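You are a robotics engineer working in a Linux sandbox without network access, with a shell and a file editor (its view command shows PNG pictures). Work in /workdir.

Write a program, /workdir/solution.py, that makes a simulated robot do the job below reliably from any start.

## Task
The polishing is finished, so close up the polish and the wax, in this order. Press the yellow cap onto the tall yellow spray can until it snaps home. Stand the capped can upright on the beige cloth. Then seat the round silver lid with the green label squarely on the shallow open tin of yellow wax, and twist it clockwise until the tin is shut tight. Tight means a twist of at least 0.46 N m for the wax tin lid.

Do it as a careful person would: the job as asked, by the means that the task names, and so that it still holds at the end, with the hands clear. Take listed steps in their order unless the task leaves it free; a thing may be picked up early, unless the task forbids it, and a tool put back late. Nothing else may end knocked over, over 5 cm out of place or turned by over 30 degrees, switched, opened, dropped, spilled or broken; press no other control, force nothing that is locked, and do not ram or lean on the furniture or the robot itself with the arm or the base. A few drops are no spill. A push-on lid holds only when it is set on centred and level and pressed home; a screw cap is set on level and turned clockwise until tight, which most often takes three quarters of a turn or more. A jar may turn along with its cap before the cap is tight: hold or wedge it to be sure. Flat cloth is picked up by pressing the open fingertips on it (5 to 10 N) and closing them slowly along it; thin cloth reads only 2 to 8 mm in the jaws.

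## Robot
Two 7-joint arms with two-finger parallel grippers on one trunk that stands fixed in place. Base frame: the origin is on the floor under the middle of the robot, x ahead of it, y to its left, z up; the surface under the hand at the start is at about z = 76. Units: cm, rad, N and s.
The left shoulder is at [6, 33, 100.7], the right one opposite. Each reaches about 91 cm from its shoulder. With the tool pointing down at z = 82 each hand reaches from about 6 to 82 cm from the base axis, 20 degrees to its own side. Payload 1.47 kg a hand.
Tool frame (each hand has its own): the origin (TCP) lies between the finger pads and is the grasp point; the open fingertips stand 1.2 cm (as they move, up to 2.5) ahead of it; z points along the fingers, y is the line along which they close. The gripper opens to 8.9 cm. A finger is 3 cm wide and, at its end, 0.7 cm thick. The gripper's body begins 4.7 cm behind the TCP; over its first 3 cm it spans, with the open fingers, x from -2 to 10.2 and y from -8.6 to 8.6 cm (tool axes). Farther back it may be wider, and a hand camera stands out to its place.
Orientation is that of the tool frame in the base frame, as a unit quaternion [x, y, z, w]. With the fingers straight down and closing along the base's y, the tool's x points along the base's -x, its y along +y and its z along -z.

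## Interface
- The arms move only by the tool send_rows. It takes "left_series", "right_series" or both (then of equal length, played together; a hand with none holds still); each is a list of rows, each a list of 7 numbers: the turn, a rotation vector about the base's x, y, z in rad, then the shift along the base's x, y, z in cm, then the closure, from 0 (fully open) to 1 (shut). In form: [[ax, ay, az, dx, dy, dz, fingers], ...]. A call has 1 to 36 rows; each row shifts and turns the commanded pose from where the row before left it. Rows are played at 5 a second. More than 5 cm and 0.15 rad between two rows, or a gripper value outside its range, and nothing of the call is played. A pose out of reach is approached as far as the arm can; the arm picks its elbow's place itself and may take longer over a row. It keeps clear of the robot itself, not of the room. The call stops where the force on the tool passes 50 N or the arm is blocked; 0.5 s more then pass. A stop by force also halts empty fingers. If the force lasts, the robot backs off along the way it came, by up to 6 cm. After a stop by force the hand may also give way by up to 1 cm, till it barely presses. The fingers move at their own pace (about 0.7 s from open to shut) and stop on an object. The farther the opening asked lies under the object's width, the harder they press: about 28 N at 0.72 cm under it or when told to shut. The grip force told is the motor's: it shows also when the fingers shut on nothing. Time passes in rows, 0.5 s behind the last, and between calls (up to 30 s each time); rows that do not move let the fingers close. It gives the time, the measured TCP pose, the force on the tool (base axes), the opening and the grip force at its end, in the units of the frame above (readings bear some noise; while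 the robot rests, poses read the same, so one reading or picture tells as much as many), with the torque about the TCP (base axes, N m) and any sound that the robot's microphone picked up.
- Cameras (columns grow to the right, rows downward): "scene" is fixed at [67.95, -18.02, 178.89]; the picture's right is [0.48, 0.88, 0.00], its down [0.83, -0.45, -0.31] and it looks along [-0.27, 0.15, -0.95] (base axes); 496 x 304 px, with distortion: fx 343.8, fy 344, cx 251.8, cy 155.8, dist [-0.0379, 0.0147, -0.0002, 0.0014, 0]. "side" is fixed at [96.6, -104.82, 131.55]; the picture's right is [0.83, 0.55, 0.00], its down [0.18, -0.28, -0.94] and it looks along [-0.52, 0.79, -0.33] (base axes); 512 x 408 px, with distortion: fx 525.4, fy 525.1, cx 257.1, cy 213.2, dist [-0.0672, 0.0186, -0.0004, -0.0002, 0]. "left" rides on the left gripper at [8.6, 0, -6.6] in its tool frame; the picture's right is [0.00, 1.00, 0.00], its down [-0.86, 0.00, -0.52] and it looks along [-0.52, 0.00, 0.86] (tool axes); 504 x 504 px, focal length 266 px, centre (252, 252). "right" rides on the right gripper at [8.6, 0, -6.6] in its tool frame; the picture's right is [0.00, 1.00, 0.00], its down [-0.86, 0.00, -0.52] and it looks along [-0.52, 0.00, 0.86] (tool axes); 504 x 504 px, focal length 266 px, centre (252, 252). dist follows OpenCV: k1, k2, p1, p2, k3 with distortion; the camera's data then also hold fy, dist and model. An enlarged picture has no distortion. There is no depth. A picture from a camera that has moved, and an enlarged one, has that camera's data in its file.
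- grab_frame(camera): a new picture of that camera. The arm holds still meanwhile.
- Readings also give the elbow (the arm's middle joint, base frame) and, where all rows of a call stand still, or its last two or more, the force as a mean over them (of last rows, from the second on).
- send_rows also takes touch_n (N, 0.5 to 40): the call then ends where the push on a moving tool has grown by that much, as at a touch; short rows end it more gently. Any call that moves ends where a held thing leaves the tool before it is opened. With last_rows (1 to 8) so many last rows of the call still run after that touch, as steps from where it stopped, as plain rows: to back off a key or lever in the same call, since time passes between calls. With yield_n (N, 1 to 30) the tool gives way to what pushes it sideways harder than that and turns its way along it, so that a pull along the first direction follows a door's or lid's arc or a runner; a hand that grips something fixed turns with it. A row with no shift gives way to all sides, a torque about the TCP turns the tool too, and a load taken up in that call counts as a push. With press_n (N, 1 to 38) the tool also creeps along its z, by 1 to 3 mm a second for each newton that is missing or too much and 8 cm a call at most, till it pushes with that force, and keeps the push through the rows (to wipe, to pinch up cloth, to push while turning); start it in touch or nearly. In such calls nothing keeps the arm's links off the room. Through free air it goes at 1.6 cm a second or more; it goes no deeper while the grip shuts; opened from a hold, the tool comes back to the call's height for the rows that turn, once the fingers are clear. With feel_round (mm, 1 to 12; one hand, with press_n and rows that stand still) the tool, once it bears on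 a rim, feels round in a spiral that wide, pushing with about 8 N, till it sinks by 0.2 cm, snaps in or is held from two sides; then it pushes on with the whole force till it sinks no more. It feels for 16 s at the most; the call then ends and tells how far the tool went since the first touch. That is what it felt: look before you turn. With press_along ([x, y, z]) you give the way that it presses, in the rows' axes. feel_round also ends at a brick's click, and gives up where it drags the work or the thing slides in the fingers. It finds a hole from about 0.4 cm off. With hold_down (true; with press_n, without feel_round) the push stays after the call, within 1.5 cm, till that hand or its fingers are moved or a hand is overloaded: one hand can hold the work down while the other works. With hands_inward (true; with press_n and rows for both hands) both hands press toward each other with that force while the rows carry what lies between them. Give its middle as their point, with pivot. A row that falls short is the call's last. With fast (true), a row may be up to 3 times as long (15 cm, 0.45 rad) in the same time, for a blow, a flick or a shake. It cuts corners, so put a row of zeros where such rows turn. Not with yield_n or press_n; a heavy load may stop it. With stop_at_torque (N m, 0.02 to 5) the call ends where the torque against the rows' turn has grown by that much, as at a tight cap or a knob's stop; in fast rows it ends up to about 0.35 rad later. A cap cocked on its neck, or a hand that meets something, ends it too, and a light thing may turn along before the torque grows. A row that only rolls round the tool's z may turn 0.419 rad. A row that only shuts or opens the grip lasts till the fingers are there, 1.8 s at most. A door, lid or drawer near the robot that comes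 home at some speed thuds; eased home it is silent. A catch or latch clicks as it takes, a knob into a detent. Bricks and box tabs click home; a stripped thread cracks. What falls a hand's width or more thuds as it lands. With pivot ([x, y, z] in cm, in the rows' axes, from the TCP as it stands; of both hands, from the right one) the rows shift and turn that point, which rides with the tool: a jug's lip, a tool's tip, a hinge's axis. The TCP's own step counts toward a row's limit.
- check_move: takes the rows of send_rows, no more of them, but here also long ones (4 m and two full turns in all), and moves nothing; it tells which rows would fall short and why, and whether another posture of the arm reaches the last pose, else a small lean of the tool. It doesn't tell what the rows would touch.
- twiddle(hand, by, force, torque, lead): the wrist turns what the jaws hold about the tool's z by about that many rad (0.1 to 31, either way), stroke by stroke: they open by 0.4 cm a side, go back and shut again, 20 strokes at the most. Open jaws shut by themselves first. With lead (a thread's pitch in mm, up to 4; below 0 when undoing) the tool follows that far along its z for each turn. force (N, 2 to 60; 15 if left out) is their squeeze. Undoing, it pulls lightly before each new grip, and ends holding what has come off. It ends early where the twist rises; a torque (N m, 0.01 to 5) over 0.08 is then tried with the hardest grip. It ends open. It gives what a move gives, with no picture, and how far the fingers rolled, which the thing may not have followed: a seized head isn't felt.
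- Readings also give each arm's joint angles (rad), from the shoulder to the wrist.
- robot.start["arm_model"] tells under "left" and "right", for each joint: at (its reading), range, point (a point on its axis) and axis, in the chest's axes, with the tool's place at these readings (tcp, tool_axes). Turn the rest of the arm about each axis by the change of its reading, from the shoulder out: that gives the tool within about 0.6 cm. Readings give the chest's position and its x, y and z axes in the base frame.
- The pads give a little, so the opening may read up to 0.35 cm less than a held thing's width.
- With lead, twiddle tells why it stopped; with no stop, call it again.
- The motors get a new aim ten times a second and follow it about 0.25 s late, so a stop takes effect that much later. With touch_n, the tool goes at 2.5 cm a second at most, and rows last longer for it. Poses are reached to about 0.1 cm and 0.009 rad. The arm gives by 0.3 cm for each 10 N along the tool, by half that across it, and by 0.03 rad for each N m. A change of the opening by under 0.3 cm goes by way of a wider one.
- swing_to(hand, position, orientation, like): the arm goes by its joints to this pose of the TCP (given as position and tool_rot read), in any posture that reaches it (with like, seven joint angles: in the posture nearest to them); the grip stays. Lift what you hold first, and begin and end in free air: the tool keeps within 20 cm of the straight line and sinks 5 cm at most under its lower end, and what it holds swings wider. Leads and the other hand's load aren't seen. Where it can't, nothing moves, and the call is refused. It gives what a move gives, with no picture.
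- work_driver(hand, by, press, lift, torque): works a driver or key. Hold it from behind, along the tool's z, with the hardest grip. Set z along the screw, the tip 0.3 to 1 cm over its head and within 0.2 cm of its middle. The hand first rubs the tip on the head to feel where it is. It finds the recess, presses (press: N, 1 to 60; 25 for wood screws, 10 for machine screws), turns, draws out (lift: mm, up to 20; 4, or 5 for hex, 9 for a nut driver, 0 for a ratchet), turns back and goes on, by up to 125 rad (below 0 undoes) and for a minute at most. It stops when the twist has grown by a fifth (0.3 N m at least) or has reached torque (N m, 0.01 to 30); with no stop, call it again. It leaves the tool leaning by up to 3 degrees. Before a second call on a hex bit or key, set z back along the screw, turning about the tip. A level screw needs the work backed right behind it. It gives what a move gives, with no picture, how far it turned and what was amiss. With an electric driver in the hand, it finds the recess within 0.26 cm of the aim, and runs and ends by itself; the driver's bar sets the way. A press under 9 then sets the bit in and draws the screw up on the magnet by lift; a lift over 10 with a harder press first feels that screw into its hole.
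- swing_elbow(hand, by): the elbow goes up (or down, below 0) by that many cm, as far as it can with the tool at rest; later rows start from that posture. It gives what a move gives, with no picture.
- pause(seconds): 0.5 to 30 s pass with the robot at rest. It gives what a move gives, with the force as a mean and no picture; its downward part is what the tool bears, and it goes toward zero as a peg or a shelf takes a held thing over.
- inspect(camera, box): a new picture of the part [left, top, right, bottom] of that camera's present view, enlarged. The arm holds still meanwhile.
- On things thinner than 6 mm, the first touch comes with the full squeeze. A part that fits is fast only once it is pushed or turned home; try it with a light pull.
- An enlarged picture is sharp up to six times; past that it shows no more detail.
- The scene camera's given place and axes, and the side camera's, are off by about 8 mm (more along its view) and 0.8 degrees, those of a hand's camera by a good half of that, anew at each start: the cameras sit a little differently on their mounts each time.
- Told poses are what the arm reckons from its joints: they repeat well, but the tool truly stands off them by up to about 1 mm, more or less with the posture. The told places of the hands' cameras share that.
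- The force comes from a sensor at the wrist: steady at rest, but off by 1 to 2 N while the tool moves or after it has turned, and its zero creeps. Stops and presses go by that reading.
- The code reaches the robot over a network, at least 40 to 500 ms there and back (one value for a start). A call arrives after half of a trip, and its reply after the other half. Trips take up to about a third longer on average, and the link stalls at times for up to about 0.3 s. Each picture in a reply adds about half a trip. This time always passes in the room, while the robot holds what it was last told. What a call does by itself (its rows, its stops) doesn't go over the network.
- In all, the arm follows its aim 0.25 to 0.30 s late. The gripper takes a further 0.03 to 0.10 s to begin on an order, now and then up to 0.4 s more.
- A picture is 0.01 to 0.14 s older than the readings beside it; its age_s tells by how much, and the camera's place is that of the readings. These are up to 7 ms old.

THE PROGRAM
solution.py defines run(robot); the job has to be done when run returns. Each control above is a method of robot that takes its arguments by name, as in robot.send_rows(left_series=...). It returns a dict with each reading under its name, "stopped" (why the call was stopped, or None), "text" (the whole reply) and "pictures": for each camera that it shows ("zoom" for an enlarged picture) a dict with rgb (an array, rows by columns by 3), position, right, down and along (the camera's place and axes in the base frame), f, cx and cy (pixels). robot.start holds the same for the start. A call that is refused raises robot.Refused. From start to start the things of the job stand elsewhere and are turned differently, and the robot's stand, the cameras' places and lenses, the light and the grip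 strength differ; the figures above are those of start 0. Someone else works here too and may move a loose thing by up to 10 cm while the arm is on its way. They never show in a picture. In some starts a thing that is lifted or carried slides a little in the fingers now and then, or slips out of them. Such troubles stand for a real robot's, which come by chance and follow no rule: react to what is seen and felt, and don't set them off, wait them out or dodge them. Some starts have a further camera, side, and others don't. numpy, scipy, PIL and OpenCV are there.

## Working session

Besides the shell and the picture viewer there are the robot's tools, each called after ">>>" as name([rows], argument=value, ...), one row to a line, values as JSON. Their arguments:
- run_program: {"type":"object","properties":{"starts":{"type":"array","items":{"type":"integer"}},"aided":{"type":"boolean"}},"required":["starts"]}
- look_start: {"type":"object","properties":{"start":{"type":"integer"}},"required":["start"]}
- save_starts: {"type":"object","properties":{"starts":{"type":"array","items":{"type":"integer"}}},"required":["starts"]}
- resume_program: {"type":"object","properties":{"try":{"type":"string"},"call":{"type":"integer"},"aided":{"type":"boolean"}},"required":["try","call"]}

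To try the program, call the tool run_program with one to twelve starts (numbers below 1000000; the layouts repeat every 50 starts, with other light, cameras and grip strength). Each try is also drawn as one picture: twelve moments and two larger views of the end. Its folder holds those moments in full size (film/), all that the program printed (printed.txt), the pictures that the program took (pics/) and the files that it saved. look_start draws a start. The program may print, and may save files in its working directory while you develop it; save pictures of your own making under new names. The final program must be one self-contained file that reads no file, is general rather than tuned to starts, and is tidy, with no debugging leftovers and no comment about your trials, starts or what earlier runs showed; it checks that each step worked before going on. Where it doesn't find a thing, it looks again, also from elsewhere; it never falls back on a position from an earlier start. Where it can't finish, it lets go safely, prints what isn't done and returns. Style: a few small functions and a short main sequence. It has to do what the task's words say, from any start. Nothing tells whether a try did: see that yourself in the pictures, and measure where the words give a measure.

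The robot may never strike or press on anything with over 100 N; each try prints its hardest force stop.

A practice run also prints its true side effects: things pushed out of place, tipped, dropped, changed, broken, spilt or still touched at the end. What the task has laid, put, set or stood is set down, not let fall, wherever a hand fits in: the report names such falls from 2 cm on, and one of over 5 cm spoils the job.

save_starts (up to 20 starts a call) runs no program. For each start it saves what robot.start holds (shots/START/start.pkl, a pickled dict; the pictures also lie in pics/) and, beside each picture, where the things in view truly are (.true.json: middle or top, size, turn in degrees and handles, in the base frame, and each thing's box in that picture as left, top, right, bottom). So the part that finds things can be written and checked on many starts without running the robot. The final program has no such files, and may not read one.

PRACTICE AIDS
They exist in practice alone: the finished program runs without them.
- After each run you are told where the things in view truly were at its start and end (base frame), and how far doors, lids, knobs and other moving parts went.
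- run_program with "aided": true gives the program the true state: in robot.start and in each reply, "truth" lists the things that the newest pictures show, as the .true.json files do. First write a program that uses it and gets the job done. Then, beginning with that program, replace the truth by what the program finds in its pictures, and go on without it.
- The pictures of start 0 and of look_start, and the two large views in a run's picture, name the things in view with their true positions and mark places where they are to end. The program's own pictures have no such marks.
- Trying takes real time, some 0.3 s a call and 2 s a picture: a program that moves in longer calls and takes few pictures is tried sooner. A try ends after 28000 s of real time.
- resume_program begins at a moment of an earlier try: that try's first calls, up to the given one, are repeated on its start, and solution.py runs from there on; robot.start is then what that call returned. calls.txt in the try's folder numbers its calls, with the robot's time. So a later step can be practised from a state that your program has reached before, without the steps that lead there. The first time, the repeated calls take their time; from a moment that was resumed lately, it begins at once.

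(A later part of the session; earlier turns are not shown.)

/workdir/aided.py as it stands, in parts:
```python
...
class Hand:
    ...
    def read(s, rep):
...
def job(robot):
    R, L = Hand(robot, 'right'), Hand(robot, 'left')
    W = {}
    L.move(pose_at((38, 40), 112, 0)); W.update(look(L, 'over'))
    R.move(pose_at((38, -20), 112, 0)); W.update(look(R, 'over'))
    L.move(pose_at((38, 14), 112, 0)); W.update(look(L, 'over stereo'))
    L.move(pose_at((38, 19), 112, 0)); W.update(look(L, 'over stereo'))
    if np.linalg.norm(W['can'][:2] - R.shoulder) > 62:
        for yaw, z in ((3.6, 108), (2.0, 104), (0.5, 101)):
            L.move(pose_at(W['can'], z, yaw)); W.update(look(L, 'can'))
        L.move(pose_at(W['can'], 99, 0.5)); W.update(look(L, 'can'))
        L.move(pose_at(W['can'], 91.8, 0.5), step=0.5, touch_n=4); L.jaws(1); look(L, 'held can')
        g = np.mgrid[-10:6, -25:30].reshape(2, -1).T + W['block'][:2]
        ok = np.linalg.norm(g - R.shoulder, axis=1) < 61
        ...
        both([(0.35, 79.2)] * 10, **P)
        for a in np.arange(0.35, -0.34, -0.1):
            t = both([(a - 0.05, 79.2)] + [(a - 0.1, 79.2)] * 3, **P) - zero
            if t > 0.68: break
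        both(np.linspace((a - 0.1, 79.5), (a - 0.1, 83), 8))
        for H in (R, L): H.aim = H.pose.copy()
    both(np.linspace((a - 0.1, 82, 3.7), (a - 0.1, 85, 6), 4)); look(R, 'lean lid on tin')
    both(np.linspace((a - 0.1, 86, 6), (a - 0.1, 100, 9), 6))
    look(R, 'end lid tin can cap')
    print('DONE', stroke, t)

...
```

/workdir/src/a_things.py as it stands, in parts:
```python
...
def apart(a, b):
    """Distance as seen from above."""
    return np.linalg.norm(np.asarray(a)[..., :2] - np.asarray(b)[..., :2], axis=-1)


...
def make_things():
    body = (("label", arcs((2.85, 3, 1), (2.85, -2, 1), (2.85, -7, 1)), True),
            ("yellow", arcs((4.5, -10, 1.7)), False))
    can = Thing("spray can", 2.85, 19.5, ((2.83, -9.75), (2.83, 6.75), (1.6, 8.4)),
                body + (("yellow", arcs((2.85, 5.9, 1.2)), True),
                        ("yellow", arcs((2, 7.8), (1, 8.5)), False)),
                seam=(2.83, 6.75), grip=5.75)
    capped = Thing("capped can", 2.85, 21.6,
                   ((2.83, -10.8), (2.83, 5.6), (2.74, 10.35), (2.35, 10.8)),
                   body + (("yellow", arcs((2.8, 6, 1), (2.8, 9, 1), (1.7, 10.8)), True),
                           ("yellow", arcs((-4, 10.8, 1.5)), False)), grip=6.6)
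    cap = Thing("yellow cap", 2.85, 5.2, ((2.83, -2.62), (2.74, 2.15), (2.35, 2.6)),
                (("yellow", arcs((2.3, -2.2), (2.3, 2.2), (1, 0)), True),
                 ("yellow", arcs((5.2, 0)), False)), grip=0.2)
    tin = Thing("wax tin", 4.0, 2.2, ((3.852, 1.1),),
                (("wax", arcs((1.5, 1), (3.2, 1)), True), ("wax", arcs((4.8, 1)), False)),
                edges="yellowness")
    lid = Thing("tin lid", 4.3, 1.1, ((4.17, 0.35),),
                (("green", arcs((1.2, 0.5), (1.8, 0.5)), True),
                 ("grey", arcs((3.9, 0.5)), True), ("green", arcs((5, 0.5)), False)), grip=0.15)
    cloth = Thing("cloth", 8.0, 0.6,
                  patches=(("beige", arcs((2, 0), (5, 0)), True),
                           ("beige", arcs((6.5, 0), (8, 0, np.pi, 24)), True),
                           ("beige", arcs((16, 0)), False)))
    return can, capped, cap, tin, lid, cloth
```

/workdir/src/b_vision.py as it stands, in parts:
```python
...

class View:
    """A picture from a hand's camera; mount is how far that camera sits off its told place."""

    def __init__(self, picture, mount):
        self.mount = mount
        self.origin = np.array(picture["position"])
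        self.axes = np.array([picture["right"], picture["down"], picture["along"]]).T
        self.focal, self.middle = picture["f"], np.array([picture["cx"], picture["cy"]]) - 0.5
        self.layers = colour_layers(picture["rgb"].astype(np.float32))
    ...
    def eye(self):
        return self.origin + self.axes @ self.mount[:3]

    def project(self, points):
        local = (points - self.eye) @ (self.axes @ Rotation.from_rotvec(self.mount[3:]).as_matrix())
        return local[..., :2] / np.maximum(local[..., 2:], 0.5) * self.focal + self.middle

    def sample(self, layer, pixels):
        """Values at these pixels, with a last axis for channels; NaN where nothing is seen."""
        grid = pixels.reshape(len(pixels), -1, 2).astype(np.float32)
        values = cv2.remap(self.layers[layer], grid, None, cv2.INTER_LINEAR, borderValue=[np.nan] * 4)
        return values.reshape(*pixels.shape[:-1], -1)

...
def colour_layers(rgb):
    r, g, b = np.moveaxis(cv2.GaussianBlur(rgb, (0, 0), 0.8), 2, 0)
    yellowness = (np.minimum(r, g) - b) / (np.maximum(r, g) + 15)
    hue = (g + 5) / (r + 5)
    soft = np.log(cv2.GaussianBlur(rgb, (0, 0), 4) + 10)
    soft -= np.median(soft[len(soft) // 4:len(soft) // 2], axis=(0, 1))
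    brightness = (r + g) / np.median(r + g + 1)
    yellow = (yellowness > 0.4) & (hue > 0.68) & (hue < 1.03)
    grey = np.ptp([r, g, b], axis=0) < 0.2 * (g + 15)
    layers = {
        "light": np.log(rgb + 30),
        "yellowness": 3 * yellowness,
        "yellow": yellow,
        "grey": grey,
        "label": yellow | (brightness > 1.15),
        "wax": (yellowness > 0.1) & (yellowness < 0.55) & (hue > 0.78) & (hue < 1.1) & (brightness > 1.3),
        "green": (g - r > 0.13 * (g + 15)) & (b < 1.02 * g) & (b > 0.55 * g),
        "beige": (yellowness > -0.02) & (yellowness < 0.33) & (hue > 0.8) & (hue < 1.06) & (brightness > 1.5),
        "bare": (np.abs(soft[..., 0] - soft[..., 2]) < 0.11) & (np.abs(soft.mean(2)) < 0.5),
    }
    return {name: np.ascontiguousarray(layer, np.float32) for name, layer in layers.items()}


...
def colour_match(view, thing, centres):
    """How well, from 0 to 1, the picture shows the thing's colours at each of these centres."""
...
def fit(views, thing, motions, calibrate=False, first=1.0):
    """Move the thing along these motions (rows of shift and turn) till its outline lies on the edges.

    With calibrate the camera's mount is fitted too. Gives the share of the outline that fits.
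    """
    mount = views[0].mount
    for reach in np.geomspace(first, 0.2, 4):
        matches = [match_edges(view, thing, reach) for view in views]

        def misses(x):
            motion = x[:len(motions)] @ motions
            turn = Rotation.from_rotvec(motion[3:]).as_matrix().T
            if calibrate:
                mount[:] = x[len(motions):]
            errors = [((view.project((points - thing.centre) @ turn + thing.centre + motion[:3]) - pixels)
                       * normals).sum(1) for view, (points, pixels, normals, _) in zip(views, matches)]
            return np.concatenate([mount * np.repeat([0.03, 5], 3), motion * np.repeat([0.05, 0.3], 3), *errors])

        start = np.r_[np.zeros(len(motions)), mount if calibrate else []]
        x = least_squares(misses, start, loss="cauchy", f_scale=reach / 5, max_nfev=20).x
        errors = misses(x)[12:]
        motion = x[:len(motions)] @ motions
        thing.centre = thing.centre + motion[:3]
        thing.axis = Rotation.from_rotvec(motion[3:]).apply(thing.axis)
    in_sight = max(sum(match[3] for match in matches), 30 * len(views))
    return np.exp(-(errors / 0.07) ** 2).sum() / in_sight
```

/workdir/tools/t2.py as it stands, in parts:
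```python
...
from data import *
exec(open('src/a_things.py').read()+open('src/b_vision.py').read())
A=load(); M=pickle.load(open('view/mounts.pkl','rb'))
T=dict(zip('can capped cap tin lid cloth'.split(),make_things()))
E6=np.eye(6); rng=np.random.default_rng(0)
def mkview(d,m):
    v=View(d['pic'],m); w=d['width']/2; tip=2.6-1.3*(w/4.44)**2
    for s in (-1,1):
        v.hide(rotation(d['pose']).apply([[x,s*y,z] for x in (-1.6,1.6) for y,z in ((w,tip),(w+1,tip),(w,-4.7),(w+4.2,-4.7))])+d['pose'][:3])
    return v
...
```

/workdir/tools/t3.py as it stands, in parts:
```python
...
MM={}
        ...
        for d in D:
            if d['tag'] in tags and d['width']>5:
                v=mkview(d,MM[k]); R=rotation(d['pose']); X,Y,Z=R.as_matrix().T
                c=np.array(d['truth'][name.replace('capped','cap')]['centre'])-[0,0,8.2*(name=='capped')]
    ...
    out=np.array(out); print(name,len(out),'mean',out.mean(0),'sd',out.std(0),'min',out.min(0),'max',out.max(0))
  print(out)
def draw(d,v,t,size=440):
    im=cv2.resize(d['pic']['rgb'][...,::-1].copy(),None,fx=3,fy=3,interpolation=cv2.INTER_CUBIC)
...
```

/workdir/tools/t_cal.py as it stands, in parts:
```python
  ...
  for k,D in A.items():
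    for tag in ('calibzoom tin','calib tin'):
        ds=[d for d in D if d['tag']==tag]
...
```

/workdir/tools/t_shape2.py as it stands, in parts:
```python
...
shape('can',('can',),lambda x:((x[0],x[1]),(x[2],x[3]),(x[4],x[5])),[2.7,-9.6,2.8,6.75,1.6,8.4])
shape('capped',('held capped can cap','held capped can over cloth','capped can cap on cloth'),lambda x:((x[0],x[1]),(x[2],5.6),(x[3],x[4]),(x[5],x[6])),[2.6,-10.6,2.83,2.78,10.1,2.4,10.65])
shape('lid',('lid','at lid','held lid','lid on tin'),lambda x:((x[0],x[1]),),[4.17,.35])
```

```bash
cd /workdir && python3 - <<'E'
s=open('src/a_things.py').read()
s=s.replace('((2.83, -9.75), (2.83, 6.75), (1.6, 8.4))','((2.75, -9.2), (2.8, 6.6), (1.7, 8.25))')
s=s.replace('((2.83, -10.8), (2.83, 5.6), (2.74, 10.35), (2.35, 10.8))','((2.72, -9.9), (2.81, 5.6), (2.77, 10.25), (2.62, 10.5))')
s=s.replace('((2.83, -2.62), (2.74, 2.15), (2.35, 2.6))','((2.81, -2.66), (2.77, 2.08), (2.62, 2.3))')
s=s.replace('False)), grip=6.6)','False)), seam=(2.82, 5.55), grip=6.6)').replace('(4.17, 0.35)','(4.17, 0.32)')
open('src/a_things.py','w').write(s)
s=open('tools/t3.py').read()
s=s.replace("v=mkview(d,MM[k]); R=","v=View(d['pic'],MM[k]); R=").replace("and d['width']>5:","and d['width']>5 and not (name=='capped' and k in('010_start2','010_start5')):").replace("  print(out)\n","")
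open('tools/t3.py','w').write(s)
E
for p in 1 0.5 0.25; do echo POL $p; python3 tools/t3.py $p; done
cat > tools/t4.py <<'E'
import sys; sys.path.insert(0,'tools')
from t3 import *
G=np.mgrid[22:77,-48:59].reshape(2,-1).T.astype(float)
Z=dict(can=85.75,cap=78.6,tin=77.1,lid=83.55,cloth=76.3)
for name in Z:
    rows=[]
    for k,D in A.items():
        tr={}
        for d in D[:4]: tr.update(d['truth'])
        c=np.array(tr[name]['centre'])
        for d in D[:3]:
            v=mkview(d,np.zeros(6)); C=np.c_[G,np.full(len(G),Z[name])]; t0=time.time(); s=colour_match(v,T[name],C); dt=time.time()-t0
            near=apart(C,c)<5; uv=v.project(c); vis=(uv>25).all() and uv[0]<480
            rows.append([vis,s[near].max(),*(C[near][s[near].argmax()]-c)[:2],s[apart(C,c)>9].max(),*C[apart(C,c)>9][s[apart(C,c)>9].argmax()][:2]-tr['block']['centre'][:2]])
    r=np.array(rows); v=r[r[:,0]>0]
    print(name,'true',np.sort(v[:,1]),'err',v[:,2:4].mean(0),np.abs(v[:,2:4]-v[:,2:4].mean(0)).max(0),'\n   false',[list(map(float,x.round(2))) for x in r[np.argsort(-r[:,4])[:6],4:]],round(dt,3))
print('left calibration on can')
for k,D in A.items():
    ds=[d for d in D if d['tag']=='can' and d['hand']=='left'][:4]
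    if len(ds)<4: continue
    m=np.zeros(6); c=np.array(ds[0]['truth']['can']['centre']); t=replace(T['can'],centre=c+[.6,-.6,0])
    s=fit([mkview(d,m) for d in ds],t,E6[:2],True,2.0); print(k,round(s,2),t.centre-c,m[:3],np.degrees(m[3:]))
E
python3 tools/t4.py
```

```text
POL 1
cap 38 mean [0.05 0.02 1.35 0.74] sd [0.07 0.07 1.22 0.09] min [-0.08 -0.32 -2.27  0.54] max [0.21 0.13 4.81 0.89]
lid 27 mean [-0.05  0.07  0.56  0.79] sd [0.1  0.07 0.58 0.1 ] min [-0.22 -0.06 -0.28  0.61] max [0.14 0.23 2.3  0.95]
capped 7 mean [-0.1   0.01  1.81  0.6 ] sd [0.24 0.04 1.38 0.06] min [-0.53 -0.08 -0.07  0.5 ] max [0.24 0.05 4.67 0.7 ]
POL 0.5
cap 38 mean [0.04 0.02 1.25 0.73] sd [0.07 0.05 1.24 0.1 ] min [-0.09 -0.12 -1.21  0.52] max [0.2  0.14 4.92 0.93]
lid 27 mean [-0.05  0.07  0.57  0.8 ] sd [0.1  0.07 0.58 0.1 ] min [-0.22 -0.06 -0.26  0.59] max [0.13 0.24 2.29 0.94]
capped 7 mean [-0.1   0.01  1.82  0.59] sd [0.25 0.04 1.39 0.07] min [-0.54 -0.08 -0.09  0.48] max [0.24 0.06 4.71 0.67]
POL 0.25
cap 38 mean [0.04 0.02 1.15 0.72] sd [0.07 0.06 1.46 0.11] min [-0.1  -0.11 -1.88  0.5 ] max [0.2  0.13 5.85 0.91]
lid 27 mean [-0.05  0.07  0.6   0.78] sd [0.11 0.07 0.64 0.11] min [-0.22 -0.06 -0.29  0.52] max [0.13 0.24 2.31 0.94]
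capped 7 mean [-0.13  0.06  1.78  0.56] sd [0.24 0.15 1.32 0.06] min [-0.54 -0.06  0.44  0.48] max [0.14 0.4  4.66 0.62]
can true [0.07 0.07 0.08 0.1  0.13 0.19 0.2  0.21 0.38 0.38 0.48 0.56 0.61 0.62 0.75 0.79 0.85 0.88 0.88 0.92] err [-0.05 -0.04] [1.65 3.26] 
   false [[0.47, -3.0, -27.0], [0.47, -4.0, -28.0], [0.47, -4.0, -28.0], [0.47, -4.0, -28.0], [0.47, -4.0, -28.0], [0.46, -4.0, -28.0]] 0.023
cap true [0.79 0.82 0.87 0.9  0.91 0.92 0.92 0.93 0.93 0.94 0.96 0.98 0.99 0.99 1.   1.  ] err [-0.06  0.06] [0.94 1.06] 
   false [[0.8, 1.0, 32.0], [0.76, -9.0, -5.0], [0.74, 4.0, 41.0], [0.73, 5.0, 42.0], [0.67, 19.0, 15.0], [0.58, 1.0, 33.0]] 0.012
tin true [0.89 0.99 1.   1.   1.   1.   1.   1.   1.   1.   1.   1.   1.   1.   1.   1.   1.   1.   1.   1.  ] err [0.02 0.06] [1.08 1.16] 
   false [[0.89, -3.0, -31.0], [0.83, 18.0, 44.0], [0.83, -4.0, -30.0], [0.82, 17.0, 44.0], [0.81, -4.0, -28.0], [0.81, 17.0, 47.0]] 0.009
lid true [0.34 0.36 0.37 0.46 0.51 0.54 0.54 0.55 0.56 0.58 0.59 0.59 0.59 0.59 0.63 0.65 0.74 0.76 0.78 0.79 0.79 0.84 0.86] err [ 0.09 -0.04] [1.09 1.04] 
   false [[0.61, 18.0, -7.0], [0.52, 17.0, -7.0], [0.44, 18.0, -13.0], [0.41, 19.0, -7.0], [0.39, 19.0, -6.0], [0.39, 19.0, -7.0]] 0.011
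cloth true [0.95 0.98 0.98 0.99 1.   1.   1.   1.   1.   1.   1.   1.   1.   1.   1.   1.   1.   1.  ] err [ 1.62 -1.  ] [1.22 2.  ] 
   false [[1.0, -23.0, -1.0], [0.96, -26.0, -19.0], [0.95, -23.0, -44.0], [0.95, -23.0, -49.0], [0.91, -23.0, -15.0], [0.89, -23.0, -9.0]] 0.018
left calibration on can
010_start0 0.46 [ 0.03 -0.05  0.  ] [-0.54  0.05 -0.68] [-0.89  0.15 -0.17]
010_start2 0.64 [ 0.06 -0.04  0.  ] [-0.17 -0.06 -0.79] [-0.38  0.15  0.19]
010_start3 0.5 [ 0.1  -0.05  0.  ] [-0.47 -0.13 -0.48] [ 0.52 -0.   -0.  ]
010_start5 0.59 [ 0.04 -0.05  0.  ] [-0.16 -0.34 -0.54] [-0.08  0.43  0.21]
010_start6 0.64 [ 0.06 -0.06  0.  ] [ 0.27 -0.17 -0.2 ] [-1.12  0.08  0.18]
010_start7 0.58 [ 0.97 -0.62  0.  ] [-0.75  0.41  0.41] [ 0.96 -0.36 -0.14]
010_start8 0.47 [0.05 0.07 0.  ] [-0.29  0.14  0.02] [ 0.43 -0.31 -0.13]
010_start9 0.64 [ 0.01 -0.03  0.  ] [-0.33  0.35 -0.94] [-0.47 -0.36 -0.1 ]
010_start10 0.61 [0.1  0.05 0.  ] [-0.7   0.54  0.11] [ 0.52  0.05 -1.65]
```

```bash
cd /workdir && python3 - <<'E'
s=open('src/b_vision.py').read()
s=s.replace('1, POL)','1, 0.5)')
s=s.replace("(hue < 1.06) & (brightness > 1.5)","(hue < 1.06) & (brightness > 2)")
s=s.replace('''    return np.exp(-(errors / 0.07) ** 2).sum() / in_sight
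''','''    pixel = np.linalg.norm(np.vstack([match[2] for match in matches]), axis=1)
    return np.exp(-(errors / np.hypot(0.07, 0.7 * pixel)) ** 2).sum() / in_sight


def sightings(view, thing, z, count=3):
    """The likeliest places, with their scores, for the thing's centre at height z."""
    centres = np.c_[BENCH_GRID, np.full(len(BENCH_GRID), z)]
    scores, found = colour_match(view, thing, centres), []
    while len(found) < count and scores.max() > 0.05:
        guess = replace(thing, centre=centres[scores.argmax()])
        scores[apart(centres, guess.centre) < thing.radius] = 0
        edges = fit([view], guess, SLIDE) if thing.rings else 1.0
        found.append((edges * colour_match(view, guess, guess.centre[None])[0], guess))
    return found
''')
s=s.replace("class View:","BENCH_GRID = np.mgrid[20:78:0.5, -50:62:0.5].reshape(2, -1).T\nSLIDE, SHIFT, TUMBLE = np.eye(6)[:2], np.eye(6)[:3], np.eye(6)\n\n\nclass View:")
open('src/b_vision.py','w').write(s)
E
cat > tools/t5.py <<'E'
import sys; sys.path.insert(0,'tools')
from t3 import *
Z=dict(can=85.75,capped=86.8,cap=78.6,tin=77.1,lid=83.55,cloth=76.3)
for name in sys.argv[1:] or Z:
    rows=[]; fal=[]
    for k,D in A.items():
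        tr={}
        for d in D[:4]: tr.update(d['truth'])
        for i,d in enumerate(D):
            tr.update(d['truth'])
            if d['tag'] not in ('over','over stereo','calib tin','cloth','can','capped can cap on cloth','end lid tin can cap'): continue
            c=np.array(tr[name.replace('capped','can')]['centre']); on=tr['cap']['centre'][2]>90
            there=abs(c[2]-Z[name])<1.5 and not (name=='can' and on) and not (name=='capped' and not on)
            v=mkview(d,np.zeros(6) if i<4 or d['hand']=='left' else MM[k]); S=sightings(v,T[name],Z[name])
            P=np.vstack([arc(T[name].radius,h*T[name].height/2) for h in (-1,1)])+c
            vis=there and np.isfinite(v.sample('yellow',v.project(P))).all()
            good=[(s,g) for s,g in S if there and apart(g.centre,c)<(1.6 if name!='cloth' else 5)]
            if vis: rows.append((round(float(max([s for s,g in good],default=0)),2),k[9:],i))
            fal+=[(round(float(s),2),k[9:],i,*[int(x) for x in g.centre[:2]-tr['block']['centre'][:2]],round(float(apart(g.centre,c)))) for s,g in S if (s,g) not in good and not any(s<s2 for s2,_ in good)]
    print(name,len(rows),'median',np.median([r[0] for r in rows]),'low',sorted(rows)[:7],'\n    false',sorted(fal)[::-1][:6])
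E
time python3 tools/t5.py
```

```text
can 82 median 0.385 low [(0.0, '11', 2), (0.0, '11', 3), (0.0, '2', 45), (0.0, '6', 4), (0.0, '8', 4), (0.12, '2', 0), (0.15, '0', 0)] 
    false [(0.45, '2', 45, -9, 18, 2), (0.44, '2', 45, -9, 18, 2), (0.22, '9', 15, -7, 8, 4), (0.2, '9', 11, -10, 8, 4), (0.18, '6', 4, 0, -9, 34), (0.17, '6', 4, 0, -8, 34)]
capped 7 median 0.4 low [(0.37, '0', 33), (0.37, '8', 33), (0.38, '10', 33), (0.4, '3', 33), (0.4, '6', 33), (0.47, '7', 33), (0.55, '9', 33)] 
    false [(0.27, '3', 2, 0, 29, 1), (0.25, '10', 0, 8, 20, 2), (0.17, '9', 19, 0, 0, 16), (0.15, '3', 19, -4, 2, 7), (0.15, '3', 3, 0, 29, 1), (0.14, '6', 4, 1, -4, 30)]
cap 53 median 0.74 low [(0.24, '2', 33), (0.32, '5', 33), (0.41, '2', 19), (0.45, '5', 15), (0.45, '6', 1), (0.46, '2', 1), (0.47, '2', 15)] 
    false [(0.59, '10', 4, -3, -29, 2), (0.42, '10', 4, -3, -30, 2), (0.41, '9', 17, -8, 11, 40), (0.37, '5', 45, -8, 12, 55), (0.33, '11', 0, -10, -5, 23), (0.29, '6', 7, -1, 24, 53)]
tin 101 median 0.82 low [(0.0, '0', 45), (0.0, '10', 45), (0.0, '2', 45), (0.0, '3', 45), (0.0, '5', 45), (0.0, '6', 45), (0.0, '8', 45)] 
    false [(0.38, '8', 45, 36, 40, 64), (0.34, '6', 6, 0, 0, 12), (0.29, '8', 4, -6, -33, 24), (0.26, '10', 0, 20, 8, 35), (0.21, '5', 22, -5, -27, 21), (0.21, '3', 22, -5, -27, 16)]
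lid 87 median 0.49 low [(0.23, '10', 4), (0.24, '3', 4), (0.26, '0', 1), (0.28, '7', 2), (0.28, '7', 3), (0.3, '7', 10), (0.31, '5', 10)] 
    false [(0.23, '10', 45, -10, -9, 3), (0.21, '3', 45, -9, -14, 3), (0.17, '9', 45, -8, -17, 3), (0.15, '9', 45, 16, -19, 24), (0.15, '6', 45, 4, -13, 3), (0.13, '5', 45, 5, -12, 3)]
cloth 35 median 1.0 low [(0.49, '7', 33), (0.55, '9', 33), (0.71, '5', 33), (0.73, '10', 33), (0.74, '3', 33), (0.77, '2', 33), (0.8, '6', 33)] 
    false [(1.0, '6', 3, 16, -41, 6), (1.0, '5', 3, 17, -40, 6), (1.0, '2', 19, 18, -40, 6), (0.95, '6', 45, 37, 31, 70), (0.77, '8', 7, 37, 28, 67), (0.75, '8', 45, 37, 30, 69)]
real	2m15.934s
user	2m11.460s
sys	0m8.634s
```

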